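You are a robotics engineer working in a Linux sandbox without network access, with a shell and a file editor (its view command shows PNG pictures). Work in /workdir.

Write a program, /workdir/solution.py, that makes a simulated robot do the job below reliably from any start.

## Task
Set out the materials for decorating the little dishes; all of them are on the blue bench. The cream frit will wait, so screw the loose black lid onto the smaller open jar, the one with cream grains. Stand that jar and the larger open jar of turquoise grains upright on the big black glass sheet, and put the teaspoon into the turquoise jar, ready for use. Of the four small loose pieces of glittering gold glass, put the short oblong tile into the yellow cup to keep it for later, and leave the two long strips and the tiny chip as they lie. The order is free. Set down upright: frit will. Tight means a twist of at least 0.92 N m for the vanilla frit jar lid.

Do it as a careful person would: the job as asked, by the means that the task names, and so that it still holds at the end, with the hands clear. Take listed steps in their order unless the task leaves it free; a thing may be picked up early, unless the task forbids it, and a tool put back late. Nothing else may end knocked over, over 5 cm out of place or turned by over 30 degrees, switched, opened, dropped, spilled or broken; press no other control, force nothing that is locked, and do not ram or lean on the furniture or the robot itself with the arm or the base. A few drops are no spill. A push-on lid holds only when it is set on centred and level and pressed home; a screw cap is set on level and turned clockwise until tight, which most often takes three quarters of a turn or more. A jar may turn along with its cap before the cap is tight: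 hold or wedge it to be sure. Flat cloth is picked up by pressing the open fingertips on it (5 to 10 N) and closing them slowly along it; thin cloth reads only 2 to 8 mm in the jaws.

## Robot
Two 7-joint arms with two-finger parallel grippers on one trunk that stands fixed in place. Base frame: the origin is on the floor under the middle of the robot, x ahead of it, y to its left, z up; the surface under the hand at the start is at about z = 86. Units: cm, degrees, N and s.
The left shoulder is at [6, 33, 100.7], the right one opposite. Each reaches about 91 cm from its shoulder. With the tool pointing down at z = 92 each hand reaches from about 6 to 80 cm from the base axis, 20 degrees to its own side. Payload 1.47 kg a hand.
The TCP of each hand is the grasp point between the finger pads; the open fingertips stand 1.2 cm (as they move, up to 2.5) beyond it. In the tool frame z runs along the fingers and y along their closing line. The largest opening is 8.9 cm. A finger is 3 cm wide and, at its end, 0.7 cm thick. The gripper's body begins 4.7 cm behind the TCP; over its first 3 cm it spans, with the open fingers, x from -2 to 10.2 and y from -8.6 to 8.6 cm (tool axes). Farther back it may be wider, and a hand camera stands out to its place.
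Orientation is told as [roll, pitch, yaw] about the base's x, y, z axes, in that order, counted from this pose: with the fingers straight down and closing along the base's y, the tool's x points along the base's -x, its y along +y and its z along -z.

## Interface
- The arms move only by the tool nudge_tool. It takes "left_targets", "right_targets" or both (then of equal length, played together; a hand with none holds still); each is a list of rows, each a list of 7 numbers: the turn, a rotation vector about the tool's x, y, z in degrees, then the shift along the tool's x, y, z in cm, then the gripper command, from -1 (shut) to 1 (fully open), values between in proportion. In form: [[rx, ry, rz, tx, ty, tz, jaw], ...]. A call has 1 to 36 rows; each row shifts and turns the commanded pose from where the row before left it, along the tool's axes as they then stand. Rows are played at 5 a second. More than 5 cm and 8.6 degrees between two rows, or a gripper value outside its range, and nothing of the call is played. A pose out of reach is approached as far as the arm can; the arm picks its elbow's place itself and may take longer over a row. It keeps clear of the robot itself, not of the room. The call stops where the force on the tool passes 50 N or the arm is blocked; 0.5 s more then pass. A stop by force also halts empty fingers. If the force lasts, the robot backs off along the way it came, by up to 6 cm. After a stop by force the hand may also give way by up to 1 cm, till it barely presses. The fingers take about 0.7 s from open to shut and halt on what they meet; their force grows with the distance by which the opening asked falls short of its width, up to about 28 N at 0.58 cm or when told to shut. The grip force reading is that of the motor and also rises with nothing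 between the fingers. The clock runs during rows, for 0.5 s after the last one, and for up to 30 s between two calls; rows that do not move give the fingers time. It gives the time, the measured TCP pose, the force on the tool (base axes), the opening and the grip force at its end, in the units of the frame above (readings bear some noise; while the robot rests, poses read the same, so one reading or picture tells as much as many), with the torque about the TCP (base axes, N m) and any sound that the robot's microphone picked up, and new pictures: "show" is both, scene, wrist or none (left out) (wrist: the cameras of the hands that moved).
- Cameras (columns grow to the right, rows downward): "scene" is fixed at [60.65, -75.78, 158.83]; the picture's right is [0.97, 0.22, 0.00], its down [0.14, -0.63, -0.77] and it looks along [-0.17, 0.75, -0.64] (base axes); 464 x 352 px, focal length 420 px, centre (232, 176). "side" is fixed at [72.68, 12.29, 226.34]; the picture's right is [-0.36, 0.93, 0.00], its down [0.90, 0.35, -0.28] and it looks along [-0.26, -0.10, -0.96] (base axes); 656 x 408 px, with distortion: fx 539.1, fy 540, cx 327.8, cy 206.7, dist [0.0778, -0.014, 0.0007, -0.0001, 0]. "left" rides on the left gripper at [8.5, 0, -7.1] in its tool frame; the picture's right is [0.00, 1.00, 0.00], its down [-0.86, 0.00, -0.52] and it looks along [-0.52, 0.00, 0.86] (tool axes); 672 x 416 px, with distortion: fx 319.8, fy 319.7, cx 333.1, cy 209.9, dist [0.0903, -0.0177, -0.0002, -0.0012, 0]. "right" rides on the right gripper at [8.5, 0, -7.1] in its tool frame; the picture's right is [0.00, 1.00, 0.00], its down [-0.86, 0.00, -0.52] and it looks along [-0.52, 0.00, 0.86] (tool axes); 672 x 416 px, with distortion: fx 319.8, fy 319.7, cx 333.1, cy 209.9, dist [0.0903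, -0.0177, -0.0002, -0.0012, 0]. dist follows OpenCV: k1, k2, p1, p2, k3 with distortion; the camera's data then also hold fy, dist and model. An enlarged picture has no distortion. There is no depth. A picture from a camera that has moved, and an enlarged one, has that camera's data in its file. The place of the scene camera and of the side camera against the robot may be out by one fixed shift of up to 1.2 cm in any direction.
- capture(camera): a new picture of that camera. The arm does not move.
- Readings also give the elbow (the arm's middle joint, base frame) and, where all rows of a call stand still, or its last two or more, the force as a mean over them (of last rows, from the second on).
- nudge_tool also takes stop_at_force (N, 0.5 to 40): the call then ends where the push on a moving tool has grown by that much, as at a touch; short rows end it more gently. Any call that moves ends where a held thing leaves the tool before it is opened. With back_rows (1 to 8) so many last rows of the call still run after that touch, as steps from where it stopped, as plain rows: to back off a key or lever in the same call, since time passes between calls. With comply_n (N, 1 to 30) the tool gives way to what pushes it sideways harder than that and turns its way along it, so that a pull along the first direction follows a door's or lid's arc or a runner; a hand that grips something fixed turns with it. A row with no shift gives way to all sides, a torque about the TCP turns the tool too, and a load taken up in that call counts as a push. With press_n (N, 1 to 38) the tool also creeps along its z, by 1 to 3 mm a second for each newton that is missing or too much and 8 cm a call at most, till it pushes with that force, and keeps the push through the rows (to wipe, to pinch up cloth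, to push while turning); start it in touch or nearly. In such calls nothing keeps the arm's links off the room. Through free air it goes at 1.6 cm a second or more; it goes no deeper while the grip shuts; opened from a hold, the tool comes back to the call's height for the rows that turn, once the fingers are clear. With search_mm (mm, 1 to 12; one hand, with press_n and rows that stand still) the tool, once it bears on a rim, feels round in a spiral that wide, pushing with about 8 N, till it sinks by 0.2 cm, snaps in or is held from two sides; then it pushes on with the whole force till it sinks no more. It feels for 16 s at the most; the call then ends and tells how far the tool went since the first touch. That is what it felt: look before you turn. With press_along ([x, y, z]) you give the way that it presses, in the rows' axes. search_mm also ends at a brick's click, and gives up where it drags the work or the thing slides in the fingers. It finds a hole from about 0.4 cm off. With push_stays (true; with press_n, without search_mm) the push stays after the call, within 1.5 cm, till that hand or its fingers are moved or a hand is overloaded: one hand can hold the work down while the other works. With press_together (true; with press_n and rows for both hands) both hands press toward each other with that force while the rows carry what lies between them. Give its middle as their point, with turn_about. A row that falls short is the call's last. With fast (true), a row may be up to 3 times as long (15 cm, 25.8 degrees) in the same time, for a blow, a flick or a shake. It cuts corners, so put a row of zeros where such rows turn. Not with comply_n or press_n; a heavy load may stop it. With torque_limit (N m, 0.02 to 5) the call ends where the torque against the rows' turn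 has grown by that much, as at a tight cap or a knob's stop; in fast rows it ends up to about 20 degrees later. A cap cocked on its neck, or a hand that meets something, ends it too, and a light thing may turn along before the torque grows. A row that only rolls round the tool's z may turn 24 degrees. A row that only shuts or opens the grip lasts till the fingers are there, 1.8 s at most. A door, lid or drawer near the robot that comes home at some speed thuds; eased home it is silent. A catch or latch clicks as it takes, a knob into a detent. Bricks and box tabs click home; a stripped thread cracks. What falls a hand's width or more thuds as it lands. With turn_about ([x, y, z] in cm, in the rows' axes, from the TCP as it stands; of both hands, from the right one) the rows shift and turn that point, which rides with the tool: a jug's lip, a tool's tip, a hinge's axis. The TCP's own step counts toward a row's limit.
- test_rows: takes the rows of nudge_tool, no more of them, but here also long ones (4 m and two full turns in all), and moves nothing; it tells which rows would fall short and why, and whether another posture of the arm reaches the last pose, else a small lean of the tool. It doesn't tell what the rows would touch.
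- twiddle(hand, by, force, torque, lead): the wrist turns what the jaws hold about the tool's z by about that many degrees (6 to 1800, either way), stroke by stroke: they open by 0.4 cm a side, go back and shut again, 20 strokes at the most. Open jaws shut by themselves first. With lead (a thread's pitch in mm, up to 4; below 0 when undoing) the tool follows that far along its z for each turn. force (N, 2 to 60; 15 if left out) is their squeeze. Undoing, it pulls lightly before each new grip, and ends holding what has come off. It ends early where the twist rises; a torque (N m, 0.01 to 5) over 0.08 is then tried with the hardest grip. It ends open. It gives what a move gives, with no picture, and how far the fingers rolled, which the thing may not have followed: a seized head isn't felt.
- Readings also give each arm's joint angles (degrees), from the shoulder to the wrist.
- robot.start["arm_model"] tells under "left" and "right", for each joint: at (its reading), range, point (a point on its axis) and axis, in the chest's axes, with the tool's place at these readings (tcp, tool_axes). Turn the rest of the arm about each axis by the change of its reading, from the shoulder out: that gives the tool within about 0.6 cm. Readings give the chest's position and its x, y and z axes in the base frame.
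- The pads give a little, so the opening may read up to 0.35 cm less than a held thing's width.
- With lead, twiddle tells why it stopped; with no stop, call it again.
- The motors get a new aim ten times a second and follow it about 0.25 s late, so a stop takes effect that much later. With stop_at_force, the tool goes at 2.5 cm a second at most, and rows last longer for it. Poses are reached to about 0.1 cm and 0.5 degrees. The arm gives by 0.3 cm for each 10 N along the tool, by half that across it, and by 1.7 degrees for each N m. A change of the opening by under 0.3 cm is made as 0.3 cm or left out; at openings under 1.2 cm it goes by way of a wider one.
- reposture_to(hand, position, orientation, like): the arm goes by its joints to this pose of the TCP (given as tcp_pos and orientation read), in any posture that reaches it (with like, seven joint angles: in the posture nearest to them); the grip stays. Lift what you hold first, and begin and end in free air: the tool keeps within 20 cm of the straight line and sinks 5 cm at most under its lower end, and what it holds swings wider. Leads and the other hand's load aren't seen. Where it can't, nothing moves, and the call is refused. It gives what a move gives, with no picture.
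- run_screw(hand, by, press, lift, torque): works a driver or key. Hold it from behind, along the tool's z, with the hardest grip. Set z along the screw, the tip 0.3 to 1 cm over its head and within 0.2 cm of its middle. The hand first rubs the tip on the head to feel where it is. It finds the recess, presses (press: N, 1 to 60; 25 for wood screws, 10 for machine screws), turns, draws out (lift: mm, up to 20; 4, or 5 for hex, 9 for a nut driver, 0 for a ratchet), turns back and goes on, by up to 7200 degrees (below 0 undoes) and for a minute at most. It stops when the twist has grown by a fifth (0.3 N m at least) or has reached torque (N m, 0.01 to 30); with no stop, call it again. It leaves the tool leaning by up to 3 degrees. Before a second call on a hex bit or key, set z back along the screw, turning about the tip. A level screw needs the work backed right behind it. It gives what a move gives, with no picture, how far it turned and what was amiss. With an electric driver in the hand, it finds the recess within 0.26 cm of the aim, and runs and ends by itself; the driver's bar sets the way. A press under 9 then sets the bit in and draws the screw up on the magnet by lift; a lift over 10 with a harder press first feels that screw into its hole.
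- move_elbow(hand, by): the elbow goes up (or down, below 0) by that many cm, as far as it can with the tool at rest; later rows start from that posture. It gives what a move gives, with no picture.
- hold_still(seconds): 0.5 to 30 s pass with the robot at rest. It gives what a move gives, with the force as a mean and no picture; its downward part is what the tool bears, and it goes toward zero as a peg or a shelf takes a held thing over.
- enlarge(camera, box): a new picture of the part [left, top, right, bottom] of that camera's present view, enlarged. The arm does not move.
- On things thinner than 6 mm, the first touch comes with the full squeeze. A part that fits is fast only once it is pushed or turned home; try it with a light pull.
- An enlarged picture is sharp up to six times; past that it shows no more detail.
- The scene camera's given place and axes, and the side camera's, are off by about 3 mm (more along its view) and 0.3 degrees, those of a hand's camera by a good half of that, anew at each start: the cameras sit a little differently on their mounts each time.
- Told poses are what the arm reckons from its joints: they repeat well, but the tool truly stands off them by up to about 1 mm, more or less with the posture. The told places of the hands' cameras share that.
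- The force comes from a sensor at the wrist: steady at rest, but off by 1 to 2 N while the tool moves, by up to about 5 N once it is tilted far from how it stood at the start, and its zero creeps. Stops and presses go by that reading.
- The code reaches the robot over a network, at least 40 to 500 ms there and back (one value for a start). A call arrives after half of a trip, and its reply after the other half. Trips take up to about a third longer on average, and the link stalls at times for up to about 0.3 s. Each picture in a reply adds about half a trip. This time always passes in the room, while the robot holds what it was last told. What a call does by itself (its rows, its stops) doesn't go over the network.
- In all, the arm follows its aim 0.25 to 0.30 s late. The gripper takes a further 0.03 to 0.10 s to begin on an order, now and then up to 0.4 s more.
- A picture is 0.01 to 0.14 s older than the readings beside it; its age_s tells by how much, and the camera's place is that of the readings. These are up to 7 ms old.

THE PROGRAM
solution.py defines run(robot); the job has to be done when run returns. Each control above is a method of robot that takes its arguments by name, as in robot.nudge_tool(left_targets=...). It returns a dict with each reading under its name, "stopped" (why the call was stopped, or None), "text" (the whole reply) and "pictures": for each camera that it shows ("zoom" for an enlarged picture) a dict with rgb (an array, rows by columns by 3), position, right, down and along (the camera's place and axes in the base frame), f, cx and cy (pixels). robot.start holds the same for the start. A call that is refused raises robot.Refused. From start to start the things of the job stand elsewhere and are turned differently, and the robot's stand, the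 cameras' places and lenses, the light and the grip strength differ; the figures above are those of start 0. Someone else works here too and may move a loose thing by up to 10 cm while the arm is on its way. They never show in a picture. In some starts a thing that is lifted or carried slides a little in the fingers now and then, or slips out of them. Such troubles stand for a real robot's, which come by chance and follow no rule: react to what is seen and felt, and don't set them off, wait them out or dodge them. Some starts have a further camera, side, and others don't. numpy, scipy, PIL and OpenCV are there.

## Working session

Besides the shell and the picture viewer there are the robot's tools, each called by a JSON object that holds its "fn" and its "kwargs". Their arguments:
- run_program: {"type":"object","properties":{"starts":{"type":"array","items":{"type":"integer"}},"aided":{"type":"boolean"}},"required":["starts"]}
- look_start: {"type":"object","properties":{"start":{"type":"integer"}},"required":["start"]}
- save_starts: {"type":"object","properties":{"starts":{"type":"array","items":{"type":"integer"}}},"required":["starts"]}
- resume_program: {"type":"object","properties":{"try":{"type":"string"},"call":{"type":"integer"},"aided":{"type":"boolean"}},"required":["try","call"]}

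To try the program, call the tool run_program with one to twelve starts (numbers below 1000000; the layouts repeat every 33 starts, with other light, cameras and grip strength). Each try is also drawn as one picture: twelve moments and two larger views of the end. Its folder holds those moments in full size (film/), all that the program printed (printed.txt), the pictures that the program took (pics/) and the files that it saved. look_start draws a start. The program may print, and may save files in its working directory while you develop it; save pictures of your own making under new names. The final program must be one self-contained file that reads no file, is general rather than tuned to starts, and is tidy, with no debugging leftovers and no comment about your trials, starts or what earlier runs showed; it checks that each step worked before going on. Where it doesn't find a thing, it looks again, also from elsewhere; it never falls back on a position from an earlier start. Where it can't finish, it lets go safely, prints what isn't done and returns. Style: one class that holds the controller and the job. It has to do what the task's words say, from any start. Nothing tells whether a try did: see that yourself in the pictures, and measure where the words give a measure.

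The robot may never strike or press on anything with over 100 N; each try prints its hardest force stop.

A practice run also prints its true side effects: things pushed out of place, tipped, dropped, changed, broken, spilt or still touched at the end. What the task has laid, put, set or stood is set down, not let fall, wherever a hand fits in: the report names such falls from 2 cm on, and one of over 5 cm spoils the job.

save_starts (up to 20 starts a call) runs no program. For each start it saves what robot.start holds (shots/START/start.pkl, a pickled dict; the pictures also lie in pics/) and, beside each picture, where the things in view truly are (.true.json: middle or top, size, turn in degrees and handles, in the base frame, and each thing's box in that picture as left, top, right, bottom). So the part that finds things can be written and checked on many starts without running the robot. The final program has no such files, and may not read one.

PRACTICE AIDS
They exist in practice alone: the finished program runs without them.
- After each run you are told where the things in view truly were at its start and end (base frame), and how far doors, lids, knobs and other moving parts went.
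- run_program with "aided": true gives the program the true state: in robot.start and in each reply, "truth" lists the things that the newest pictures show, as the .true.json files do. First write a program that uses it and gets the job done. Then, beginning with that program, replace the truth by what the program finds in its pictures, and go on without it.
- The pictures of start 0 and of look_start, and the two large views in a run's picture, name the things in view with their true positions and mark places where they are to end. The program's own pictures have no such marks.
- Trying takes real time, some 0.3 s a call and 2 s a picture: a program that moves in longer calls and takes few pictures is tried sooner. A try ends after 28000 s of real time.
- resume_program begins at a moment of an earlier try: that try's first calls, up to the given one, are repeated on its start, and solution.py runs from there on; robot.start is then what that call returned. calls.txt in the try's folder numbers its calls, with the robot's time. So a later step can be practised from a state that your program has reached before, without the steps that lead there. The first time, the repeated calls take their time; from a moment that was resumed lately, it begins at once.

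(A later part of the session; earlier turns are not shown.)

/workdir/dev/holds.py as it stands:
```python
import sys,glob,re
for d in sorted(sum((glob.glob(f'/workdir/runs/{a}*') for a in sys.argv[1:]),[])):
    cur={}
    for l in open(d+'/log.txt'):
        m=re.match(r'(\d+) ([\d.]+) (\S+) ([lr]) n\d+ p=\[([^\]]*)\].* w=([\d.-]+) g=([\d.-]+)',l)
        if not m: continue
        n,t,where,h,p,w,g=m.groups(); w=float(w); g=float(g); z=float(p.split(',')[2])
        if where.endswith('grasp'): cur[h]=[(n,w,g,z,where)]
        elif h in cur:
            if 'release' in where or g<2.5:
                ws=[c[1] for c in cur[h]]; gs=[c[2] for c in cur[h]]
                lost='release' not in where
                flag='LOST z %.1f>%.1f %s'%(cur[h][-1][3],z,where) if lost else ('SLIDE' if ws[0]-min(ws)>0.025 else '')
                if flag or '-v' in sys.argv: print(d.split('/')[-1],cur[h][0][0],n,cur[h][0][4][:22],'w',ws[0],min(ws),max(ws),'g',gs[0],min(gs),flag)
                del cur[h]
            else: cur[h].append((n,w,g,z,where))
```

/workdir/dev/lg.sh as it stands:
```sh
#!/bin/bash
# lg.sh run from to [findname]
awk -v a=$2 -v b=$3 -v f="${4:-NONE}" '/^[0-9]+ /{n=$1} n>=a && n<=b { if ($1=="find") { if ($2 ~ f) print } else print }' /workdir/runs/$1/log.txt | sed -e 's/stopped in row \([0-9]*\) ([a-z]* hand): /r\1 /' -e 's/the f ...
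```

{"fn": "run_program", "kwargs": {"starts": [43,44,46,47,48,50,51,52,53,54,12,7], "aided": true}}

```text
start 43: the program ran to its end; ended at 609 s after 231 calls; force stops 0; side effects: none; picture: runs/018_start43/film.png
truly, at the start (base frame, cm): dichroic glass tile middle [66.3, 18.7, 86.4], turned -123.0 degrees; frit cup middle [44.0, 42.7, 88.8], turned -114.0 degrees; vanilla frit jar middle [41.6, 0.2, 90.5], turned 67.0 degrees; big black glass sheet middle [66.4, 4.3, 86.1], turned -90.0 degrees; turquoise frit jar middle [36.2, -15.7, 91.5], turned -68.0 degrees; teaspoon middle [32.9, -32.8, 86.7], turned -152.0 degrees; vanilla frit jar lid middle [41.0, 19.0, 86.8], turned -90.0 degrees; white glass square middle [58.5, -28.5, 86.1], turned -88.0 degrees
truly, at the end (base frame, cm): dichroic glass tile middle [44.4, 43.3, 86.5], turned 161.0 degrees; frit cup middle [44.4, 42.7, 88.8], turned -111.0 degrees; vanilla frit jar middle [59.3, 5.2, 90.8], turned -52.0 degrees; big black glass sheet middle [66.4, 4.3, 86.1], turned -90.0 degrees; turquoise frit jar middle [59.0, -9.8, 91.8], turned -68.0 degrees; teaspoon middle [59.5, -8.0, 94.9], turned -101.0 degrees; vanilla frit jar lid middle [59.3, 5.2, 94.9], turned -114.0 degrees; wide dichroic glass strip middle [63.5, 17.9, 86.4], turned 129.0 degrees; small dichroic glass chip middle [66.3, 16.7, 86.4], turned 166.0 degrees; thin dichroic glass strip middle [67.5, 16.5, 86.4], turned 45.0 degrees; big white glass sheet middle [77.6, -7.9, 86.4], turned -90.0 degrees; narrow glue brush middle [92.5, 5.1, 86.4], turned -92.0 degrees; long clear glass sheet middle [85.9, 25.7, 86.4], turned 53.0 degrees; white glass square middle [58.5, -28.5, 86.1], turned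 -88.0 degrees; fused white glass blank middle [57.2, -65.5, 86.3], turned -92.0 degrees; black glass square middle [58.5, -52.5, 86.1], turned -89.0 degrees
truly, parts that move: kiln door turns from 0 (shut) to 110 (open) degrees: 0 at the start, 0 to 0 on the way, 0 at the end; kiln power switch turns from -13 (shut) to 13 (open) degrees: -13 at the start, -13 to -13 on the way, -13 at the end
Setback in keep_tile: the tile slipped out of the fingers
Setback in keep_tile: the tile slipped out of the fingers
Setback in put_spoon: the fingers missed the spoon
Setback in start_lid: the lid slid in the fingers
Setback in stand_vanilla: the closed jar does not stand where it was set
The job is done.

start 44: the program ran to its end; ended at 406 s after 146 calls; force stops 0; side effects: none; picture: runs/018_start44/film.png
truly, at the start (base frame, cm): dichroic glass tile middle [66.3, 18.7, 86.4], turned -123.0 degrees; frit cup middle [43.3, 57.3, 88.8], turned -158.0 degrees; vanilla frit jar middle [30.1, 9.1, 90.5], turned -54.0 degrees; big black glass sheet middle [66.4, 4.3, 86.1], turned -90.0 degrees; turquoise frit jar middle [40.2, -5.1, 91.5], turned -50.0 degrees; teaspoon middle [33.2, -25.4, 86.7], turned 66.0 degrees; vanilla frit jar lid middle [41.0, 19.0, 86.8], turned -90.0 degrees
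truly, at the end (base frame, cm): dichroic glass tile middle [43.3, 57.7, 86.5], turned -125.0 degrees; frit cup middle [43.2, 57.3, 88.8], turned -158.0 degrees; vanilla frit jar middle [59.8, 9.8, 90.8], turned -172.0 degrees; big black glass sheet middle [66.4, 4.3, 86.1], turned -90.0 degrees; turquoise frit jar middle [58.8, -9.8, 91.8], turned -50.0 degrees; teaspoon middle [59.4, -11.8, 95.4], turned 108.0 degrees; vanilla frit jar lid middle [59.8, 9.8, 94.9], turned -109.0 degrees; wide dichroic glass strip middle [63.5, 17.9, 86.4], turned 129.0 degrees; small dichroic glass chip middle [66.3, 16.7, 86.4], turned 166.0 degrees; thin dichroic glass strip middle [67.5, 16.5, 86.4], turned 44.0 degrees; big white glass sheet middle [77.6, -7.9, 86.4], turned -90.0 degrees; long clear glass sheet middle [85.9, 25.7, 86.4], turned 53.0 degrees; narrow glue brush middle [92.5, 5.1, 86.4], turned -92.0 degrees; fused white glass blank middle [57.2, -65.5, 86.3], turned -92.0 degrees; black glass square middle [58.5, -52.5, 86.1], turned -89.0 degrees; kiln door middle [70.1, -86.9, 114.5], turned to 0.0 degrees (shut 0.0, open 110.0)
truly, parts that move: kiln door turns from 0 (shut) to 110 (open) degrees: 0 at the start, 0 to 0 on the way, 0 at the end
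The job is done.

start 46: the program ran to its end; ended at 397 s after 150 calls; force stops 0; side effects: none; picture: runs/018_start46/film.png
truly, at the start (base frame, cm): dichroic glass tile middle [71.3, 18.7, 86.4], turned -123.0 degrees; frit cup middle [35.4, 29.8, 88.8], turned -40.0 degrees; vanilla frit jar middle [37.4, 9.0, 90.5], turned -30.0 degrees; big black glass sheet middle [71.4, 4.3, 86.1], turned -90.0 degrees; turquoise frit jar middle [34.7, -8.7, 91.5], turned 18.0 degrees; teaspoon middle [37.4, -35.9, 86.7], turned -126.0 degrees
truly, at the end (base frame, cm): dichroic glass tile middle [35.3, 29.6, 86.5], turned -127.0 degrees; frit cup middle [35.4, 29.9, 88.8], turned -40.0 degrees; vanilla frit jar middle [64.1, 10.0, 90.8], turned -140.0 degrees; big black glass sheet middle [71.4, 4.3, 86.1], turned -90.0 degrees; turquoise frit jar middle [63.7, -9.5, 91.8], turned 18.0 degrees; teaspoon middle [64.0, -7.9, 94.7], turned -108.0 degrees; vanilla frit jar lid middle [64.1, 10.0, 94.9], turned -95.0 degrees; wide dichroic glass strip middle [68.5, 17.9, 86.4], turned 129.0 degrees; small dichroic glass chip middle [71.3, 16.7, 86.4], turned 166.0 degrees; thin dichroic glass strip middle [72.5, 16.5, 86.4], turned 45.0 degrees; big white glass sheet middle [82.6, -7.9, 86.4], turned -90.0 degrees; long clear glass sheet middle [90.9, 25.7, 86.4], turned 53.0 degrees; narrow glue brush middle [97.5, 5.1, 86.4], turned -92.0 degrees; fused white glass blank middle [62.2, -65.5, 86.3], turned -92.0 degrees; wide wash brush middle [101.5, 17.1, 86.4], turned -88.0 degrees; white glass square middle [63.5, -28.5, 86.1], turned -88.0 degrees
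The job is done.

start 47: the program ran to its end; ended at 692 s after 235 calls; force stops 0; side effects: none; picture: runs/018_start47/film.png
truly, at the start (base frame, cm): dichroic glass tile middle [66.3, 18.7, 86.4], turned -123.0 degrees; frit cup middle [37.7, 45.6, 88.8], turned -130.0 degrees; vanilla frit jar middle [30.1, 20.2, 90.5], turned 139.0 degrees; big black glass sheet middle [66.4, 4.3, 86.1], turned -90.0 degrees; turquoise frit jar middle [37.8, -1.9, 91.5], turned 113.0 degrees; teaspoon middle [49.7, -20.1, 86.7], turned -89.0 degrees; vanilla frit jar lid middle [41.0, 19.0, 86.8], turned -90.0 degrees; white glass square middle [58.5, -28.5, 86.1], turned -88.0 degrees
truly, at the end (base frame, cm): dichroic glass tile middle [38.4, 45.6, 86.5], turned 54.0 degrees; frit cup middle [38.0, 45.1, 88.8], turned -130.0 degrees; vanilla frit jar middle [59.5, 11.2, 90.8], turned 41.0 degrees; big black glass sheet middle [66.4, 4.3, 86.1], turned -90.0 degrees; turquoise frit jar middle [58.9, -9.4, 91.8], turned 113.0 degrees; teaspoon middle [58.8, -7.8, 94.6], turned -84.0 degrees; vanilla frit jar lid middle [59.5, 11.2, 94.9], turned 39.0 degrees; wide dichroic glass strip middle [63.5, 17.9, 86.4], turned 129.0 degrees; small dichroic glass chip middle [66.3, 16.7, 86.4], turned 166.0 degrees; thin dichroic glass strip middle [67.5, 16.5, 86.4], turned 45.0 degrees; big white glass sheet middle [77.6, -7.9, 86.4], turned -90.0 degrees; long clear glass sheet middle [85.9, 25.7, 86.4], turned 53.0 degrees; narrow glue brush middle [92.5, 5.1, 86.4], turned -92.0 degrees; fused white glass blank middle [57.2, -65.5, 86.3], turned -92.0 degrees; black glass square middle [58.5, -52.5, 86.1], turned -89.0 degrees; kiln door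 middle [70.1, -86.9, 114.5], turned to 0.0 degrees (shut 0.0, open 110.0)
truly, parts that move: kiln door turns from 0 (shut) to 110 (open) degrees: 0 at the start, 0 to 0 on the way, 0 at the end
Setback in keep_tile: the place of the cup could not be confirmed
The job is done.

start 48: the program ran to its end; ended at 645 s after 247 calls; force stops 0; side effects: none; picture: runs/018_start48/film.png
truly, at the start (base frame, cm): dichroic glass tile middle [66.3, 13.7, 86.4], turned -123.0 degrees; frit cup middle [31.5, 37.9, 88.8], turned 52.0 degrees; vanilla frit jar middle [29.7, 5.2, 90.5], turned 79.0 degrees; big black glass sheet middle [66.4, -0.7, 86.1], turned -90.0 degrees; turquoise frit jar middle [44.2, -4.1, 91.5], turned -160.0 degrees; teaspoon middle [36.2, -48.8, 86.7], turned -68.0 degrees; vanilla frit jar lid middle [41.0, 14.0, 86.8], turned -90.0 degrees
truly, at the end (base frame, cm): dichroic glass tile middle [31.5, 37.5, 86.5], turned -119.0 degrees; frit cup middle [31.7, 37.9, 88.8], turned 51.0 degrees; vanilla frit jar middle [59.2, 0.7, 90.8], turned -15.0 degrees; big black glass sheet middle [66.4, -0.7, 86.1], turned -90.0 degrees; turquoise frit jar middle [58.9, -14.7, 91.8], turned -160.0 degrees; teaspoon middle [58.3, -13.1, 94.8], turned -70.0 degrees; vanilla frit jar lid middle [59.2, 0.7, 94.9], turned -83.0 degrees; wide dichroic glass strip middle [63.5, 12.8, 86.4], turned 128.0 degrees; small dichroic glass chip middle [66.4, 11.6, 86.4], turned 169.0 degrees; thin dichroic glass strip middle [67.5, 11.5, 86.4], turned 46.0 degrees; big white glass sheet middle [77.6, -12.9, 86.4], turned -90.0 degrees; long clear glass sheet middle [85.9, 20.7, 86.4], turned 53.0 degrees; narrow glue brush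 middle [92.5, 0.1, 86.4], turned -92.0 degrees; white glass square middle [58.5, -33.5, 86.1], turned -88.0 degrees; fused white glass blank middle [57.2, -70.5, 86.3], turned -92.0 degrees; black glass square middle [58.5, -57.5, 86.1], turned -89.0 degrees
truly, parts that move: kiln power switch turns from -13 (shut) to 13 (open) degrees: -13 at the start, -13 to -13 on the way, -13 at the end
Setback in keep_tile: the fingers missed the tile
Setback in keep_tile: there is no room for the left hand at the tile
Setback in keep_tile: the fingers missed the tile
Setback in stand_vanilla: the closed jar does not stand where it was set
Setback in stand_vanilla: the left hand fell short of its aim
While freeing the left hand: the left hand fell short of its aim
Setback in stand_vanilla: the left hand fell short of its aim
Setback in stand_vanilla: the left hand fell short of its aim
While freeing the left hand: the left hand fell short of its aim
aborted

start 50: the program ran to its end; ended at 631 s after 258 calls; force stops 0; side effects: none; picture: runs/018_start50/film.png
truly, at the start (base frame, cm): dichroic glass tile middle [66.3, 8.7, 86.4], turned -123.0 degrees; frit cup middle [46.2, 34.7, 88.8], turned 30.0 degrees; vanilla frit jar middle [29.5, 11.1, 90.5], turned -157.0 degrees; big black glass sheet middle [66.4, -5.7, 86.1], turned -90.0 degrees; turquoise frit jar middle [38.4, -17.4, 91.5], turned 61.0 degrees; teaspoon middle [27.6, -14.4, 86.7], turned 103.0 degrees; vanilla frit jar lid middle [41.0, 9.0, 86.8], turned -90.0 degrees
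truly, at the end (base frame, cm): dichroic glass tile middle [46.4, 34.6, 86.5], turned -137.0 degrees; frit cup middle [46.2, 34.6, 88.8], turned 30.0 degrees; vanilla frit jar middle [59.3, 0.6, 90.8], turned 126.0 degrees; big black glass sheet middle [66.4, -5.7, 86.1], turned -90.0 degrees; turquoise frit jar middle [58.7, -19.7, 91.8], turned 61.0 degrees; teaspoon middle [58.8, -21.5, 94.9], turned 101.0 degrees; vanilla frit jar lid middle [59.3, 0.6, 94.9], turned 15.0 degrees; wide dichroic glass strip middle [63.5, 7.9, 86.4], turned 129.0 degrees; small dichroic glass chip middle [66.3, 6.7, 86.4], turned 166.0 degrees; thin dichroic glass strip middle [67.5, 6.5, 86.4], turned 45.0 degrees; big white glass sheet middle [77.6, -17.9, 86.4], turned -90.0 degrees; long clear glass sheet middle [85.9, 15.7, 86.4], turned 53.0 degrees; narrow glue brush middle [92.5, -4.9, 86.4], turned -92.0 degrees; black glass square middle [58.5, -62.5, 86.1], turned -89.0 degrees; fused white glass blank middle [57.2, -75.5, 86.3], turned -92.0 degrees; clear glass square middle [58.5, -50.5, 86.1], turned -93.0 degrees
truly, parts that move: kitchen scale tare button slides from 0 (shut) to 2 (open) mm: -0 at the start, -0 to -0 on the way, -0 at the end
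Setback in keep_tile: the tile slipped out of the fingers
Setback in put_spoon: the spoon slipped out of the fingers
Setback in stand_vanilla: the left hand fell short of its aim
While freeing the left hand: the left hand fell short of its aim
Setback in stand_vanilla: the left hand fell short of its aim
Setback in stand_vanilla: the left hand fell short of its aim
Setback in stand_vanilla: the left hand fell short of its aim
Setback in stand_vanilla: the left hand fell short of its aim
aborted

start 51: the program ran to its end; ended at 359 s after 154 calls; force stops 0; side effects: none; picture: runs/018_start51/film.png
truly, at the start (base frame, cm): dichroic glass tile middle [66.3, 13.7, 86.4], turned -123.0 degrees; frit cup middle [28.1, 32.5, 88.8], turned -82.0 degrees; vanilla frit jar middle [32.5, -1.8, 90.5], turned -54.0 degrees; big black glass sheet middle [66.4, -0.7, 86.1], turned -90.0 degrees; turquoise frit jar middle [29.8, -15.0, 91.5], turned 79.0 degrees; teaspoon middle [45.8, -27.9, 86.7], turned -30.0 degrees; vanilla frit jar lid middle [41.0, 14.0, 86.8], turned -90.0 degrees
truly, at the end (base frame, cm): dichroic glass tile middle [27.9, 32.0, 86.5], turned -120.0 degrees; frit cup middle [28.2, 32.6, 88.8], turned -82.0 degrees; vanilla frit jar middle [59.8, 5.3, 90.8], turned -146.0 degrees; big black glass sheet middle [66.4, -0.7, 86.1], turned -90.0 degrees; turquoise frit jar middle [59.3, -14.5, 91.8], turned 79.0 degrees; teaspoon middle [58.6, -12.7, 95.1], turned -71.0 degrees; vanilla frit jar lid middle [59.8, 5.3, 94.9], turned -82.0 degrees; wide dichroic glass strip middle [63.5, 12.9, 86.4], turned 129.0 degrees; small dichroic glass chip middle [66.3, 11.7, 86.4], turned 166.0 degrees; thin dichroic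 glass strip middle [67.5, 11.5, 86.4], turned 45.0 degrees; big white glass sheet middle [77.6, -12.9, 86.4], turned -90.0 degrees; long clear glass sheet middle [85.9, 20.7, 86.4], turned 53.0 degrees; narrow glue brush middle [92.5, 0.1, 86.4], turned -92.0 degrees; fused white glass blank middle [57.2, -70.5, 86.3], turned -92.0 degrees; black glass square middle [58.5, -57.5, 86.1], turned -89.0 degrees; wide wash brush middle [96.5, 12.1, 86.4], turned -88.0 degrees
The job is done.

start 52: the program ran to its end; ended at 519 s after 201 calls; force stops 0; side effects: none; picture: runs/018_start52/film.png
truly, at the start (base frame, cm): dichroic glass tile middle [66.3, 13.7, 86.4], turned -123.0 degrees; frit cup middle [48.6, 30.9, 88.8], turned 159.0 degrees; vanilla frit jar middle [29.8, -12.2, 90.5], turned 17.0 degrees; big black glass sheet middle [66.4, -0.7, 86.1], turned -90.0 degrees; turquoise frit jar middle [41.4, -12.8, 91.5], turned 52.0 degrees; teaspoon middle [39.6, -47.2, 86.7], turned 63.0 degrees; vanilla frit jar lid middle [41.0, 14.0, 86.8], turned -90.0 degrees; wide dichroic glass strip middle [63.5, 12.9, 86.4], turned 129.0 degrees
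truly, at the end (base frame, cm): dichroic glass tile middle [49.1, 31.2, 86.5], turned -145.0 degrees; frit cup middle [48.6, 30.9, 88.8], turned 159.0 degrees; vanilla frit jar middle [59.2, 4.9, 90.8], turned -76.0 degrees; big black glass sheet middle [66.4, -0.7, 86.1], turned -90.0 degrees; turquoise frit jar middle [59.1, -14.6, 91.8], turned 52.0 degrees; teaspoon middle [60.0, -16.4, 95.1], turned 119.0 degrees; vanilla frit jar lid middle [59.2, 4.9, 94.9], turned -86.0 degrees; wide dichroic glass strip middle [63.5, 12.9, 86.4], turned 129.0 degrees; small dichroic glass chip middle [66.3, 11.7, 86.4], turned 167.0 degrees; thin dichroic glass strip middle [67.5, 11.5, 86.4], turned 45.0 degrees; big white glass sheet middle [77.6, -12.9, 86.4], turned -90.0 degrees; long clear glass sheet middle [85.9, 20.7, 86.4], turned 53.0 degrees; narrow glue brush middle [92.5, 0.1, 86.4], turned -92.0 degrees; fused white glass blank middle [57.2, -70.5, 86.3], turned -92.0 degrees; black glass square middle [58.5, -57.5, 86.1], turned -89.0 degrees; wide wash brush middle [96.5, 12.1, 86.4], turned -88.0 degrees
Setback in keep_tile: the tile slipped out of the fingers
Setback in keep_tile: the tile slipped out of the fingers
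Setback in put_spoon: the spoon slipped out of the fingers
The job is done.

start 53: the program ran to its end; ended at 563 s after 230 calls; force stops 0; side effects: none; picture: runs/018_start53/film.png
truly, at the start (base frame, cm): dichroic glass tile middle [66.3, 13.7, 86.4], turned -123.0 degrees; frit cup middle [56.0, 31.0, 88.8], turned 106.0 degrees; vanilla frit jar middle [46.7, 2.6, 90.5], turned 56.0 degrees; big black glass sheet middle [66.4, -0.7, 86.1], turned -90.0 degrees; turquoise frit jar middle [46.5, -35.4, 91.5], turned 165.0 degrees; teaspoon middle [32.7, -13.3, 86.7], turned 63.0 degrees; vanilla frit jar lid middle [41.0, 14.0, 86.8], turned -90.0 degrees; white glass square middle [58.5, -33.5, 86.1], turned -88.0 degrees
truly, at the end (base frame, cm): dichroic glass tile middle [55.9, 30.6, 86.5], turned -122.0 degrees; frit cup middle [56.2, 31.1, 88.8], turned 104.0 degrees; vanilla frit jar middle [59.2, 6.5, 90.8], turned -55.0 degrees; big black glass sheet middle [66.4, -0.7, 86.1], turned -90.0 degrees; turquoise frit jar middle [58.8, -14.5, 91.8], turned 164.0 degrees; teaspoon middle [59.6, -15.3, 94.3], turned 147.0 degrees; fused white glass blank middle [57.2, -70.5, 86.3], turned -92.0 degrees; black glass square middle [58.5, -57.5, 86.1], turned -89.0 degrees; clear glass square middle [58.5, -45.5, 86.1], turned -93.0 degrees; clear glass strip middle [65.0, 59.5, 86.9], turned -87.0 degrees; kiln power switch middle [67.3, -78.5, 92.6], turned to -13.0 degrees (shut -13.0, open 13.0)
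truly, parts that move: kiln power switch turns from -13 (shut) to 13 (open) degrees: -13 at the start, -13 to -13 on the way, -13 at the end; kiln door turns from 0 (shut) to 110 (open) degrees: 0 at the start, 0 to 0 on the way, 0 at the end; kitchen scale tare button slides from 0 (shut) to 2 (open) mm: -0 at the start, -0 to -0 on the way, -0 at the end
Setback in put_spoon: the spoon slipped out of the fingers
Setback in put_spoon: the spoon slipped out of the fingers
Setback in put_spoon: the spoon slipped out of the fingers
Setback in start_lid: the lid slid in the fingers
Setback in put_spoon: the spoon is nowhere to be seen
Setback in put_spoon: the spoon is nowhere to be seen
Setback in put_spoon: the spoon is nowhere to be seen
aborted

start 54: the program ran to its end; ended at 341 s after 144 calls; force stops 0; side effects: none; picture: runs/018_start54/film.png
truly, at the start (base frame, cm): dichroic glass tile middle [66.3, 18.7, 86.4], turned -123.0 degrees; frit cup middle [40.3, 41.5, 88.8], turned 124.0 degrees; vanilla frit jar middle [31.1, 12.0, 90.5], turned -111.0 degrees; big black glass sheet middle [66.4, 4.3, 86.1], turned -90.0 degrees; turquoise frit jar middle [46.2, -12.5, 91.5], turned -5.0 degrees; teaspoon middle [45.7, -42.0, 86.7], turned 124.0 degrees; vanilla frit jar lid middle [41.0, 19.0, 86.8], turned -90.0 degrees
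truly, at the end (base frame, cm): dichroic glass tile middle [40.3, 40.8, 86.5], turned -126.0 degrees; frit cup middle [40.4, 41.1, 88.8], turned 123.0 degrees; vanilla frit jar middle [59.3, 10.0, 90.8], turned 135.0 degrees; big black glass sheet middle [66.4, 4.3, 86.1], turned -90.0 degrees; turquoise frit jar middle [59.1, -5.9, 91.8], turned -5.0 degrees; teaspoon middle [60.0, -7.7, 95.2], turned 108.0 degrees; vanilla frit jar lid middle [59.3, 10.0, 94.9], turned -70.0 degrees; wide dichroic glass strip middle [63.5, 17.9, 86.4], turned 129.0 degrees; small dichroic glass chip middle [66.3, 16.7, 86.4], turned 166.0 degrees; thin dichroic glass strip middle [67.5, 16.5, 86.4], turned 45.0 degrees; big white glass sheet middle [77.6, -7.9, 86.4], turned -90.0 degrees; long clear glass sheet middle [85.9, 25.7, 86.4], turned 53.0 degrees; fused white glass blank middle [57.2, -65.5, 86.3], turned -92.0 degrees; narrow glue brush middle [92.5, 5.1, 86.4], turned -92.0 degrees; black glass square middle [58.5, -52.5, 86.1], turned -89.0 degrees; kiln door middle [70.1, -86.9, 114.5], turned to 0.0 degrees (shut 0.0, open 110.0)
truly, parts that move: kiln power switch turns from -13 (shut) to 13 (open) degrees: -13 at the start, -13 to -13 on the way, -13 at the end; kitchen scale tare button slides from 0 (shut) to 2 (open) mm: -0 at the start, -0 to -0 on the way, -0 at the end; kiln door turns from 0 (shut) to 110 (open) degrees: 0 at the start, 0 to 0 on the way, 0 at the end
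The job is done.

start 12: the program ran to its end; ended at 534 s after 251 calls; force stops 0; side effects: none; picture: runs/018_start12/film.png
truly, at the start (base frame, cm): dichroic glass tile middle [66.3, 8.7, 86.4], turned -123.0 degrees; frit cup middle [45.2, 24.8, 88.8], turned 70.0 degrees; vanilla frit jar middle [47.7, -0.4, 90.5], turned 96.0 degrees; big black glass sheet middle [66.4, -5.7, 86.1], turned -90.0 degrees; turquoise frit jar middle [39.2, -13.6, 91.5], turned 45.0 degrees; teaspoon middle [40.6, -48.6, 86.7], turned -142.0 degrees; vanilla frit jar lid middle [41.0, 9.0, 86.8], turned -90.0 degrees
truly, at the end (base frame, cm): dichroic glass tile middle [45.4, 24.8, 86.5], turned -124.0 degrees; frit cup middle [45.7, 25.4, 88.8], turned 70.0 degrees; vanilla frit jar middle [61.2, -2.9, 90.8], turned -5.0 degrees; big black glass sheet middle [66.4, -5.7, 86.1], turned -90.0 degrees; turquoise frit jar middle [58.8, -19.8, 91.8], turned 45.0 degrees; teaspoon middle [59.7, -18.3, 95.0], turned -123.0 degrees; vanilla frit jar lid middle [61.2, -2.9, 94.9], turned -73.0 degrees; wide dichroic glass strip middle [63.5, 7.9, 86.4], turned 129.0 degrees; small dichroic glass chip middle [66.3, 6.7, 86.4], turned 166.0 degrees; thin dichroic glass strip middle [67.5, 6.5, 86.4], turned 45.0 degrees; big white glass sheet middle [77.6, -17.9, 86.4], turned -90.0 degrees; long clear glass sheet middle [85.9, 15.7, 86.4], turned 53.0 degrees; narrow glue brush middle [92.5, -4.9, 86.4], turned -92.0 degrees; black glass square middle [58.5, -62.5, 86.1], turned -89.0 degrees; fused white glass blank middle [57.2, -75.5, 86.3], turned -92.0 degrees; clear glass square middle [58.5, -50.5, 86.1], turned -93.0 degrees
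truly, parts that move: kiln power switch turns from -13 (shut) to 13 (open) degrees: -13 at the start, -13 to -13 on the way, -13 at the end
Setback in put_spoon: the spoon slipped out of the fingers
Setback in stand_vanilla: the closed jar does not stand where it was set
Setback in stand_vanilla: the left hand fell short of its aim
Setback in stand_vanilla: the left hand fell short of its aim
Setback in stand_vanilla: the left hand fell short of its aim
Setback in stand_vanilla: the left hand fell short of its aim
Setback in stand_vanilla: the left hand fell short of its aim
aborted

start 7: the program ran to its end; ended at 391 s after 155 calls; force stops 0; side effects: none; picture: runs/018_start7/film.png
truly, at the start (base frame, cm): dichroic glass tile middle [66.3, 18.7, 86.4], turned -123.0 degrees; frit cup middle [59.7, 28.9, 88.8], turned -63.0 degrees; vanilla frit jar middle [29.3, 20.6, 90.5], turned -132.0 degrees; big black glass sheet middle [66.4, 4.3, 86.1], turned -90.0 degrees; turquoise frit jar middle [44.2, -20.6, 91.5], turned 66.0 degrees; teaspoon middle [29.5, -9.1, 86.7], turned 129.0 degrees; vanilla frit jar lid middle [41.0, 19.0, 86.8], turned -90.0 degrees; white glass square middle [58.5, -28.5, 86.1], turned -88.0 degrees
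truly, at the end (base frame, cm): dichroic glass tile middle [60.3, 29.1, 86.5], turned -127.0 degrees; frit cup middle [59.8, 29.0, 88.8], turned -65.0 degrees; vanilla frit jar middle [59.6, 9.8, 90.8], turned 128.0 degrees; big black glass sheet middle [66.4, 4.3, 86.1], turned -90.0 degrees; turquoise frit jar middle [58.8, -9.7, 91.8], turned 66.0 degrees; teaspoon middle [60.1, -10.9, 94.9], turned 131.0 degrees; vanilla frit jar lid middle [59.6, 9.8, 94.9], turned 6.0 degrees; wide dichroic glass strip middle [63.5, 17.9, 86.4], turned 129.0 degrees; small dichroic glass chip middle [66.3, 16.7, 86.4], turned 166.0 degrees; thin dichroic glass strip middle [67.5, 16.5, 86.4], turned 45.0 degrees; big white glass sheet middle [77.6, -7.9, 86.4], turned -90.0 degrees; long clear glass sheet middle [85.9, 25.7, 86.4], turned 53.0 degrees; narrow glue brush middle [92.5, 5.1, 86.4], turned -92.0 degrees; fused white glass blank middle [57.2, -65.5, 86.3], turned -92.0 degrees; black glass square middle [58.5, -52.5, 86.1], turned -89.0 degrees; kiln door middle [70.1, -86.9, 114.5], turned to 0.0 degrees (shut 0.0, open 110.0)
truly, parts that move: kiln door turns from 0 (shut) to 110 (open) degrees: 0 at the start, 0 to 0 on the way, 0 at the end
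Setback in put_spoon: the fingers missed the spoon
The job is done.
```

```bash
cd /workdir; python3 dev/holds.py 018 | cut -c1-150; grep -h -B2 "held thing left" runs/018_*/log.txt | grep -v "find\|^--" | cut -c1-150 | sed 's/M=\[[^]]*\]//; s/o=\[[^]]*\]//' | head -50
```

```text
018_start12 53 55 take_spoon>pinch>grasp w 0.81 0.0 0.81 g 28.2 3.4 SLIDE
018_start43 12 14 take_tile>pinch>grasp w 1.8 1.8 1.8 g 9.6 9.1 LOST z 90.6>90.6 keep_tile>skim
018_start43 32 45 take_tile>pinch>grasp w 1.72 1.72 1.72 g 5.6 4.6 LOST z 113.0>95.4 locate>sight>fly
018_start43 84 85 take_spoon>pinch>grasp w 0.0 0.0 0.0 g 22.8 22.8 LOST z 89.0>89.0 pinch>grasp>set_jaws
018_start43 121 130 start_lid>take_round>g w 6.64 6.51 6.64 g 28.3 24.4 SLIDE
018_start48 17 18 make_room>pinch>grasp w 1.96 1.96 1.96 g 0.1 0.1 LOST z 89.1>89.0 pinch>grasp>set_jaws
018_start48 50 51 make_room>pinch>grasp w 1.96 1.96 1.96 g 0.0 0.0 LOST z 89.2>89.1 pinch>grasp>set_jaws
018_start50 12 14 take_tile>pinch>grasp w 1.8 1.8 1.8 g 7.5 7.4 LOST z 90.5>90.5 keep_tile>skim
018_start50 70 73 take_spoon>pinch>grasp w 0.84 0.0 0.84 g 27.4 22.6 SLIDE
018_start50 251 257 carry>take_round>grasp w 6.68 6.64 6.68 g 28.2 27.6 SLIDE
018_start52 12 14 take_tile>pinch>grasp w 1.8 1.8 1.8 g 8.2 8.2 LOST z 90.6>90.6 keep_tile>skim
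018_start52 32 33 take_tile>pinch>grasp w 1.8 1.8 1.8 g 8.1 8.1 LOST z 88.8>90.6 keep_tile>take_tile>pinch
018_start52 51 58 take_tile>pinch>grasp w 1.8 1.76 1.8 g 10.2 9.9 SLIDE
018_start52 91 94 take_spoon>pinch>grasp w 0.79 0.0 0.79 g 27.9 21.3 SLIDE
018_start53 53 57 take_spoon>pinch>grasp w 0.79 0.0 0.79 g 28.3 22.7 SLIDE
018_start53 69 73 take_spoon>pinch>grasp w 0.79 0.0 0.79 g 27.7 22.9 SLIDE
018_start53 87 94 take_spoon>pinch>grasp w 0.79 0.26 0.79 g 27.9 24.0 SLIDE
018_start53 106 115 start_lid>take_round>g w 6.6 6.53 6.6 g 27.6 25.9 SLIDE
018_start7 51 52 take_spoon>pinch>grasp w 0.0 0.0 0.0 g 22.9 22.9 LOST z 89.0>89.0 pinch>grasp>set_jaws
12 38.7 take_tile>pinch>grasp l n1 p=[66.78,19.39,88.8]  F=[0.0,-0.2,0.7]  w=1.8 g=9.6 q7=50 
13 40.4 keep_tile>take_tile>pinch l n4 p=[66.75,19.36,90.63]  F=[-0.1,-0.3,0.1]  w=1.8 g=9.1 q7=51 
14 43.3 keep_tile>skim l n21 p=[59.56,26.73,90.64]  F=[0.0,-0.2,0.3]  w=1.47 g=0.1 q7=46 STOP stopped in row 11
45 121.0 locate>sight>fly l n12 p=[39.61,42.76,95.36]  F=[-0.1,0.0,0.1]  w=1.47 g=0.0 q7=29 STOP stopped in row 1
12 39.7 take_tile>pinch>grasp l n1 p=[66.91,9.63,88.74]  F=[-0.2,-0.3,-0.1]  w=1.8 g=7.5 q7=63 
13 41.4 keep_tile>take_tile>pinch l n4 p=[66.88,9.65,90.55]  F=[0.3,0.3,0.1]  w=1.8 g=7.4 q7=64 
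14 43.3 keep_tile>skim l n21 p=[63.09,14.29,90.54]  F=[0.1,-0.2,0.4]  w=1.48 g=0.1 q7=60 STOP stopped in row 7 (l
70 186.9 take_spoon>pinch>grasp r n1 p=[28.23,-17.97,88.96]  F=[0.4,0.3,0.8]  w=0.84 g=27.4 q7=-101 
71 188.7 put_spoon>take_spoon>pinch r n4 p=[28.26,-17.95,90.75]  F=[0.2,0.2,0.1]  w=0.84 g=28.2 q7=-99 
72 191.8 put_spoon>skim r n17 p=[39.32,-18.65,90.74]  F=[0.7,-0.1,0.3]  w=0.0 g=22.6 q7=-111 STOP stopped in row
12 38.6 take_tile>pinch>grasp l n1 p=[66.88,14.51,88.83]  F=[-0.3,-0.2,0.0]  w=1.8 g=8.2 q7=60 
13 40.2 keep_tile>take_tile>pinch l n4 p=[66.81,14.51,90.58]  F=[-0.2,0.1,0.0]  w=1.8 g=8.3 q7=60 
14 42.3 keep_tile>skim l n12 p=[62.11,18.77,90.57]  F=[-0.4,-0.2,0.2]  w=1.44 g=0.1 q7=57 STOP stopped in row 7 (l
31 84.2 pinch>grasp>set_jaws l n2 p=[64.24,16.61,88.8]  F=[-0.1,-0.1,0.4]  w=1.8 g=7.3 q7=86 
32 85.2 take_tile>pinch>grasp l n1 p=[64.24,16.61,88.8]  F=[-0.2,-0.1,0.4]  w=1.8 g=8.1 q7=86 
33 87.1 keep_tile>take_tile>pinch l n4 p=[64.27,16.57,90.59]  F=[-0.3,-0.2,0.2]  w=1.44 g=0.1 q7=86 STOP stopped 
91 227.8 take_spoon>pinch>grasp r n1 p=[38.05,-50.08,88.93]  F=[0.1,0.0,0.2]  w=0.79 g=27.9 q7=-108 
92 229.4 put_spoon>take_spoon>pinch r n4 p=[38.04,-50.08,90.68]  F=[0.1,0.1,-0.1]  w=0.79 g=27.7 q7=-106 
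93 231.2 put_spoon>skim r n25 p=[40.88,-45.38,90.72]  F=[-0.1,-0.1,-0.2]  w=0.0 g=21.3 q7=-100 STOP stopped in
54 128.1 put_spoon>take_spoon>pinch r n4 p=[30.83,-16.16,90.69]  F=[-0.2,0.2,0.1]  w=0.79 g=27.8 q7=-34 
55 131.5 put_spoon>skim r n14 p=[43.81,-15.33,90.69]  F=[-0.4,0.5,0.1]  w=0.79 g=27.6 q7=-49 
56 133.5 locate>sight>fly r n15 p=[48.59,-15.1,98.44]  F=[0.5,0.3,0.4]  w=0.0 g=22.7 q7=-60 STOP stopped in row 
70 161.7 put_spoon>take_spoon>pinch r n4 p=[43.2,-19.66,90.77]  F=[-0.2,0.2,0.2]  w=0.79 g=28.0 q7=-46 
71 162.9 put_spoon>skim r n3 p=[45.03,-19.05,90.79]  F=[-0.2,0.3,0.1]  w=0.79 g=28.0 q7=-48 
72 165.7 locate>sight>fly r n14 p=[55.64,-15.48,103.27]  F=[0.2,0.2,0.1]  w=0.0 g=22.9 q7=-68 STOP stopped in row
```

```bash
cd /workdir && grep -B1 "out of reach" runs/018_*/log.txt | grep -v "^--" | cut -c6-230 | sed 's/F=\[[^]]*\] M=\[[^]]*\]//; s/log.txt//; s/approached as far as the arm can//' | head -40
```

```text
018_start12/-179 414.4 stand_vanilla>carry>fly l n22 p=[65.32,-1.74,97.78] o=[-0.2,0.0,-3.7]  w=6.63 g=28.3 q7=-156 
018_start12/:     | left hand out of reach, : row 9 (row 9: the arm is stretched; short by 0.7 cm and 0.0 degrees)
018_start12/-196 442.5 stand_vanilla>carry>fly l n22 p=[65.49,-1.51,97.91] o=[-0.1,-0.2,-3.1]  w=6.63 g=27.4 q7=-155 
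018_start12/:     | left hand out of reach, : row 9 (row 9: the arm is stretched; short by 0.6 cm and 0.0 degrees)
018_start12/-212 470.1 stand_vanilla>carry>fly l n22 p=[65.39,-1.61,97.74] o=[-0.2,0.1,-3.5]  w=6.63 g=28.3 q7=-155 
018_start12/:     | left hand out of reach, : row 9 (row 9: the arm is stretched; short by 0.7 cm and 0.0 degrees)
018_start12/-229 498.1 stand_vanilla>carry>fly l n22 p=[65.44,-1.49,97.81] o=[0.3,-0.2,-3.4]  w=6.63 g=28.0 q7=-154 
018_start12/:     | left hand out of reach, : row 9 (row 9: the arm is stretched; short by 0.6 cm and 0.0 degrees)
018_start12/-246 526.1 stand_vanilla>carry>fly l n22 p=[65.76,-1.3,97.86] o=[-0.1,-0.4,-3.2]  w=6.63 g=27.7 q7=-154 
018_start12/:     | left hand out of reach, : row 9 (row 9: the arm is stretched; short by 0.4 cm and 0.0 degrees)
018_start48/-192 524.8 locate>sight>fly l n4 p=[59.17,0.89,104.37] o=[-0.3,0.3,16.8]  w=8.4 g=0.1 q7=-108 
018_start48/:     | left hand out of reach, : row 3 (row 3: joint 1 at its end (1 is at the shoulder); short by 1.1 cm and 0.0 degrees)
018_start48/-194 527.2 freed>free_hands>withdraw l n4 p=[59.15,0.9,104.57] o=[-0.2,0.3,16.8]  w=8.4 g=0.0 q7=-108 
018_start48/:     | left hand out of reach, : row 1 (row 1: joint 1 at its end (1 is at the shoulder); short by 1.8 cm and 0.0 degrees)
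018_start48/-207 556.2 stand_vanilla>carry>fly l n26 p=[68.62,4.4,97.77] o=[-0.2,-0.2,18.8]  w=6.54 g=27.9 q7=-141 
018_start48/:     | left hand out of reach, : row 18 (row 18: the arm is stretched; short by 0.5 cm and 0.0 degrees)
018_start48/-244 640.6 locate>sight>fly l n6 p=[59.15,1.68,105.82] o=[0.3,0.2,-162.4]  w=8.5 g=0.1 q7=72 
018_start48/:     | left hand out of reach, : row 5 (row 5: joint 1 at its end (1 is at the shoulder); short by 0.9 cm and 1.0 degrees)
018_start48/-246 643.0 freed>free_hands>withdraw l n2 p=[59.13,1.79,106.06] o=[0.3,0.3,-162.5]  w=8.5 g=0.0 q7=72 
018_start48/:     | left hand out of reach, : row 1 (row 1: joint 1 at its end (1 is at the shoulder); short by 1.8 cm and 0.0 degrees)
018_start50/-187 488.1 locate>sight>fly l n4 p=[59.23,0.34,103.03] o=[0.0,-0.2,-2.5]  w=8.44 g=0.2 q7=-126 
018_start50/:     | left hand out of reach, : row 3 (row 3: joint 1 at its end (1 is at the shoulder); short by 2.4 cm and 0.0 degrees)
018_start50/-189 490.6 freed>free_hands>withdraw l n4 p=[59.26,0.35,103.21] o=[-0.2,0.1,-2.6]  w=8.44 g=0.0 q7=-126 
018_start50/:     | left hand out of reach, : row 1 (row 1: joint 1 at its end (1 is at the shoulder); short by 1.8 cm and 0.0 degrees)
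018_start50/-202 518.2 stand_vanilla>carry>fly l n24 p=[66.78,0.77,97.79] o=[-0.1,-0.2,-1.3]  w=6.64 g=27.4 q7=-151 
018_start50/:     | left hand out of reach, : row 14 (row 14: the arm is stretched; short by 0.8 cm and 0.0 degrees)
018_start50/-219 552.0 stand_vanilla>carry>fly l n24 p=[66.78,0.83,97.76] o=[0.0,-0.1,-1.4]  w=6.64 g=27.9 q7=-152 
018_start50/:     | left hand out of reach, : row 14 (row 14: the arm is stretched; short by 0.6 cm and 0.0 degrees)
018_start50/-236 586.4 stand_vanilla>carry>fly l n24 p=[66.73,0.75,97.83] o=[-0.3,0.0,-1.3]  w=6.68 g=28.1 q7=-153 
018_start50/:     | left hand out of reach, : row 14 (row 14: the arm is stretched; short by 0.7 cm and 0.0 degrees)
018_start50/-253 621.2 stand_vanilla>carry>fly l n24 p=[66.72,0.81,97.71] o=[-0.1,0.1,-1.7]  w=6.64 g=27.6 q7=-153 
018_start50/:     | left hand out of reach, : row 14 (row 14: the arm is stretched; short by 0.8 cm and 0.0 degrees)
018_start54/-117 273.6 twist_tight>release>set_jaws l n2 p=[30.91,12.09,95.56] o=[0.5,0.2,-116.9]  w=7.8 g=0.1 q7=33 
018_start54/:     | left hand out of reach, : row 1 (row 1: the arm can't take that pose from this posture; short by 0.0 cm and 3.0 degrees)
```

```bash
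cd /workdir && short() { sed 's/ F=\[[^]]*\] M=\[[^]]*\]//'; }; W=260 dev/lg.sh 018_start7 46 62 spoon | short | sed 's/tile\[.*spn/spn/' | cut -c1-170 | head -24; echo; W=260 dev/lg.sh 018_start43 79 92 spoon | short| sed 's/tile\[.*spn/spn/' | cut -c1-170 | head -20; echo; W=260 dev/lg.sh 018_start43 32 46 'cup' | short | cut -c1-170
```

```text
46 take_spoon>L>s CAP spn[29.5,-9.1,86.7]/129/0 lid[41.0,19.0,86.8]/-90/0
        find spoon {'place': [29.28, -8.96], 'heading': 128.23, 'score': 0.74}
        find spoon {'place': [29.28, -8.96], 'heading': 128.23, 'score': 0.74}
47 122.7 put_spoon>take_spoon>pinch r n12 p=[31.4,-11.72,90.48] o=[0.1,30.1,-51.7] w=2.85 g=0.1 q7=-116 
48 124.0 put_spoon>take_spoon>pinch r n3 p=[31.39,-11.71,90.5] o=[0.2,30.1,-51.7] w=2.85 g=0.1 q7=-116 
49 127.4 take_spoon>pinch>touch_down r n17 p=[31.4,-11.68,88.96] o=[0.1,30.1,-51.7] w=2.85 g=0.1 q7=-118 STOP r13 touch
50 128.6 pinch>grasp>set_jaws r n2 p=[31.4,-11.68,88.95] o=[0.1,30.1,-51.7] w=0.0 g=22.5 q7=-118 
51 129.6 take_spoon>pinch>grasp r n1 p=[31.4,-11.68,88.96] o=[0.1,30.1,-51.7] w=0.0 g=22.9 q7=-118 
52 130.9 pinch>grasp>set_jaws r n2 p=[31.41,-11.68,88.98] o=[0.1,30.1,-51.7] w=1.4 g=0.0 q7=-118 
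FREE HANDS
53 133.7 freed>free_hands>withdraw r n10 p=[31.4,-11.67,106.98] o=[0.2,30.0,-51.7] w=1.4 g=0.0 q7=-101 
54 134.9 take_turn>to_viewpoint>fly l n2 p=[35.99,61.95,119.98] o=[-0.2,0.1,-45.1] w=1.21 g=0.2 q7=70 
55 136.2 put_spoon>take_spoon>set_jaws r n2 p=[31.4,-11.68,106.95] o=[0.1,30.1,-51.7] w=2.81 g=0.1 q7=-101 
56 139.4 surveys>to_viewpoint>fly r n12 p=[35.01,-12.0,127.06] o=[0.0,-0.1,0.0] w=2.81 g=0.0 q7=-140 
57 locate>search>surveys CAP spn[37.5,-4.1,86.7]/129/13
        find spoon {'place': [37.11, -4.03], 'heading': 130.77, 'score': 0.97}
58 145.2 L>s>fly r n11 p=[37.06,-3.99,100.01] o=[0.0,0.0,-49.1] w=2.81 g=0.0 q7=-85 
59 take_spoon>L>s CAP spn[37.5,-4.1,86.7]/129/13 lid[41.0,19.0,86.8]/-90/0
        find spoon {'place': [37.2, -3.92], 'heading': 129.94, 'score': 0.97}
        find spoon {'place': [37.2, -3.92], 'heading': 129.94, 'score': 0.97}
60 149.5 put_spoon>take_spoon>pinch r n12 p=[39.44,-6.64,90.52] o=[-0.1,29.8,-50.4] w=2.81 g=0.0 q7=-124 
61 150.8 put_spoon>take_spoon>pinch r n3 p=[39.43,-6.64,90.51] o=[-0.1,29.8,-50.4] w=2.81 g=0.0 q7=-124 
62 154.2 take_spoon>pinch>touch_down r n17 p=[39.47,-6.64,88.98] o=[-0.1,29.8,-50.4] w=2.81 g=0.4 q7=-126 STOP r13 touch

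79 take_spoon>L>s CAP spn[32.9,-32.8,86.7]/-152/0
        find spoon {'place': [32.84, -32.71], 'heading': -150.94, 'score': 0.94}
        find spoon {'place': [32.84, -32.71], 'heading': -150.94, 'score': 0.94}
80 222.0 put_spoon>take_spoon>pinch r n12 p=[35.89,-31.0,90.61] o=[0.4,30.0,29.2] w=2.75 g=0.0 q7=165 
81 223.5 put_spoon>take_spoon>pinch r n3 p=[35.89,-31.0,90.62] o=[0.3,30.0,29.2] w=2.75 g=0.0 q7=165 
82 227.2 take_spoon>pinch>touch_down r n17 p=[36.0,-31.0,88.94] o=[0.3,30.0,29.2] w=2.75 g=0.1 q7=165 STOP r14 touch
83 228.4 pinch>grasp>set_jaws r n2 p=[36.0,-31.0,88.94] o=[0.3,30.0,29.2] w=0.0 g=23.2 q7=165 
84 229.5 take_spoon>pinch>grasp r n1 p=[36.01,-31.0,88.95] o=[0.3,30.0,29.2] w=0.0 g=22.8 q7=165 
85 231.0 pinch>grasp>set_jaws r n2 p=[36.02,-30.99,88.95] o=[-0.1,30.3,29.0] w=1.41 g=0.1 q7=166 
FREE HANDS
86 233.9 freed>free_hands>withdraw r n10 p=[35.92,-31.0,107.05] o=[0.0,29.9,29.0] w=1.41 g=0.0 q7=161 
87 235.2 take_turn>to_viewpoint>fly l n2 p=[36.03,61.99,120.03] o=[0.2,0.1,-45.1] w=2.35 g=0.0 q7=106 
88 236.7 put_spoon>take_spoon>set_jaws r n2 p=[35.93,-30.99,107.03] o=[0.0,29.9,29.0] w=2.79 g=0.2 q7=161 
89 244.8 surveys>to_viewpoint>fly r n36 p=[35.2,-16.99,121.74] o=[0.1,7.9,-87.8] w=2.79 g=0.1 q7=-46 
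90 248.5 surveys>to_viewpoint>fly r n14 p=[34.96,-11.93,127.03] o=[0.0,0.2,0.3] w=2.79 g=0.1 q7=-127 
91 locate>search>surveys CAP spn[32.6,-38.4,86.7]/-148/18
        find spoon {'place': [32.58, -38.24], 'heading': -149.1, 'score': 0.98}
92 259.4 L>s>fly r n36 p=[32.92,-33.49,106.52] o=[0.2,-0.1,90.8] w=2.79 g=0.0 q7=99 

32 84.9 take_tile>pinch>grasp l n1 p=[61.2,24.64,88.86] o=[0.3,0.1,-136.5] w=1.72 g=5.6 q7=81 
33 86.6 keep_tile>take_tile>pinch l n4 p=[61.17,24.7,90.65] o=[0.3,0.1,-136.5] w=1.72 g=5.2 q7=80 
34 90.1 keep_tile>skim l n13 p=[52.77,33.27,90.63] o=[0.3,0.1,-136.6] w=1.72 g=5.5 q7=74 
35 93.0 L>s>fly l n10 p=[40.92,39.84,95.39] o=[-0.2,0.0,-136.0] w=1.72 g=5.5 q7=70 
36 keep_tile>L>s CAP tile[41.6,40.4,92.9]/-135/8 cup[44.0,42.7,88.8]/-114/0 van[41.6,0.2,90.5]/67/0 tur[36.2,-15.7,91.5]/-68/0 spn[32.9,-32.8,86.7]/-152/0 lid[41.0,19.0,8
        find cup None
        find cup None
37 98.3 surveys>to_viewpoint>fly l n19 p=[44.76,18.07,121.95] o=[-0.2,0.1,90.1] w=1.72 g=4.6 q7=-37 
38 locate>search>surveys CAP tile[44.8,17.2,119.4]/91/8 cup[44.0,42.7,88.8]/-114/0 van[41.6,0.2,90.5]/67/0 tur[36.2,-15.7,91.5]/-68/0 spn[32.9,-32.8,86.7]/-152/0 lid[41.0
        find cup None
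39 104.7 surveys>to_viewpoint>fly l n13 p=[57.78,14.15,112.97] o=[0.3,0.2,-179.9] w=1.72 g=4.9 q7=39 
40 locate>search>surveys CAP tile[58.8,14.1,110.4]/-179/9 cup[44.0,42.7,88.8]/-114/0 van[41.6,0.2,90.5]/67/0 tur[36.2,-15.7,91.5]/-68/0 spn[32.9,-32.8,86.7]/-152/0 lid[41
        find cup {'place': [43.81, 43.03], 'score': 0.77, 'grown': -0.01}
41 111.0 L>s>fly l n12 p=[39.63,42.72,95.4] o=[0.3,0.3,-175.1] w=1.72 g=5.3 q7=30 
42 keep_tile>L>s CAP tile[40.6,42.8,92.9]/-174/9 cup[44.0,42.7,88.8]/-114/0 van[41.6,0.2,90.5]/67/0 tur[36.2,-15.7,91.5]/-68/0 spn[32.9,-32.8,86.7]/-152/0 lid[41.0,19.0,8
        find cup {'place': [44.2, 42.58], 'score': 0.48, 'grown': -0.01}
        find cup None
43 115.0 surveys>to_viewpoint>fly l n12 p=[57.75,14.12,112.97] o=[0.3,0.0,179.9] w=1.72 g=4.7 q7=39 
44 locate>search>surveys CAP tile[58.9,14.1,110.3]/-179/13 cup[44.0,42.7,88.8]/-114/0 van[41.6,0.2,90.5]/67/0 tur[36.2,-15.7,91.5]/-68/0 spn[32.9,-32.8,86.7]/-152/0 lid[4
        find cup {'place': [43.8, 43.09], 'score': 0.79, 'grown': -0.01}
45 121.0 L>s>fly l n12 p=[39.61,42.76,95.36] o=[0.5,0.2,-175.1] w=1.47 g=0.0 q7=29 STOP r12 the held thing left the tool; the commanded pose is now the
FREE HANDS
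46 123.2 freed>free_hands>withdraw l n7 p=[39.58,42.71,106.99] o=[0.0,0.3,-175.1] w=1.47 g=0.0 q7=26 
```

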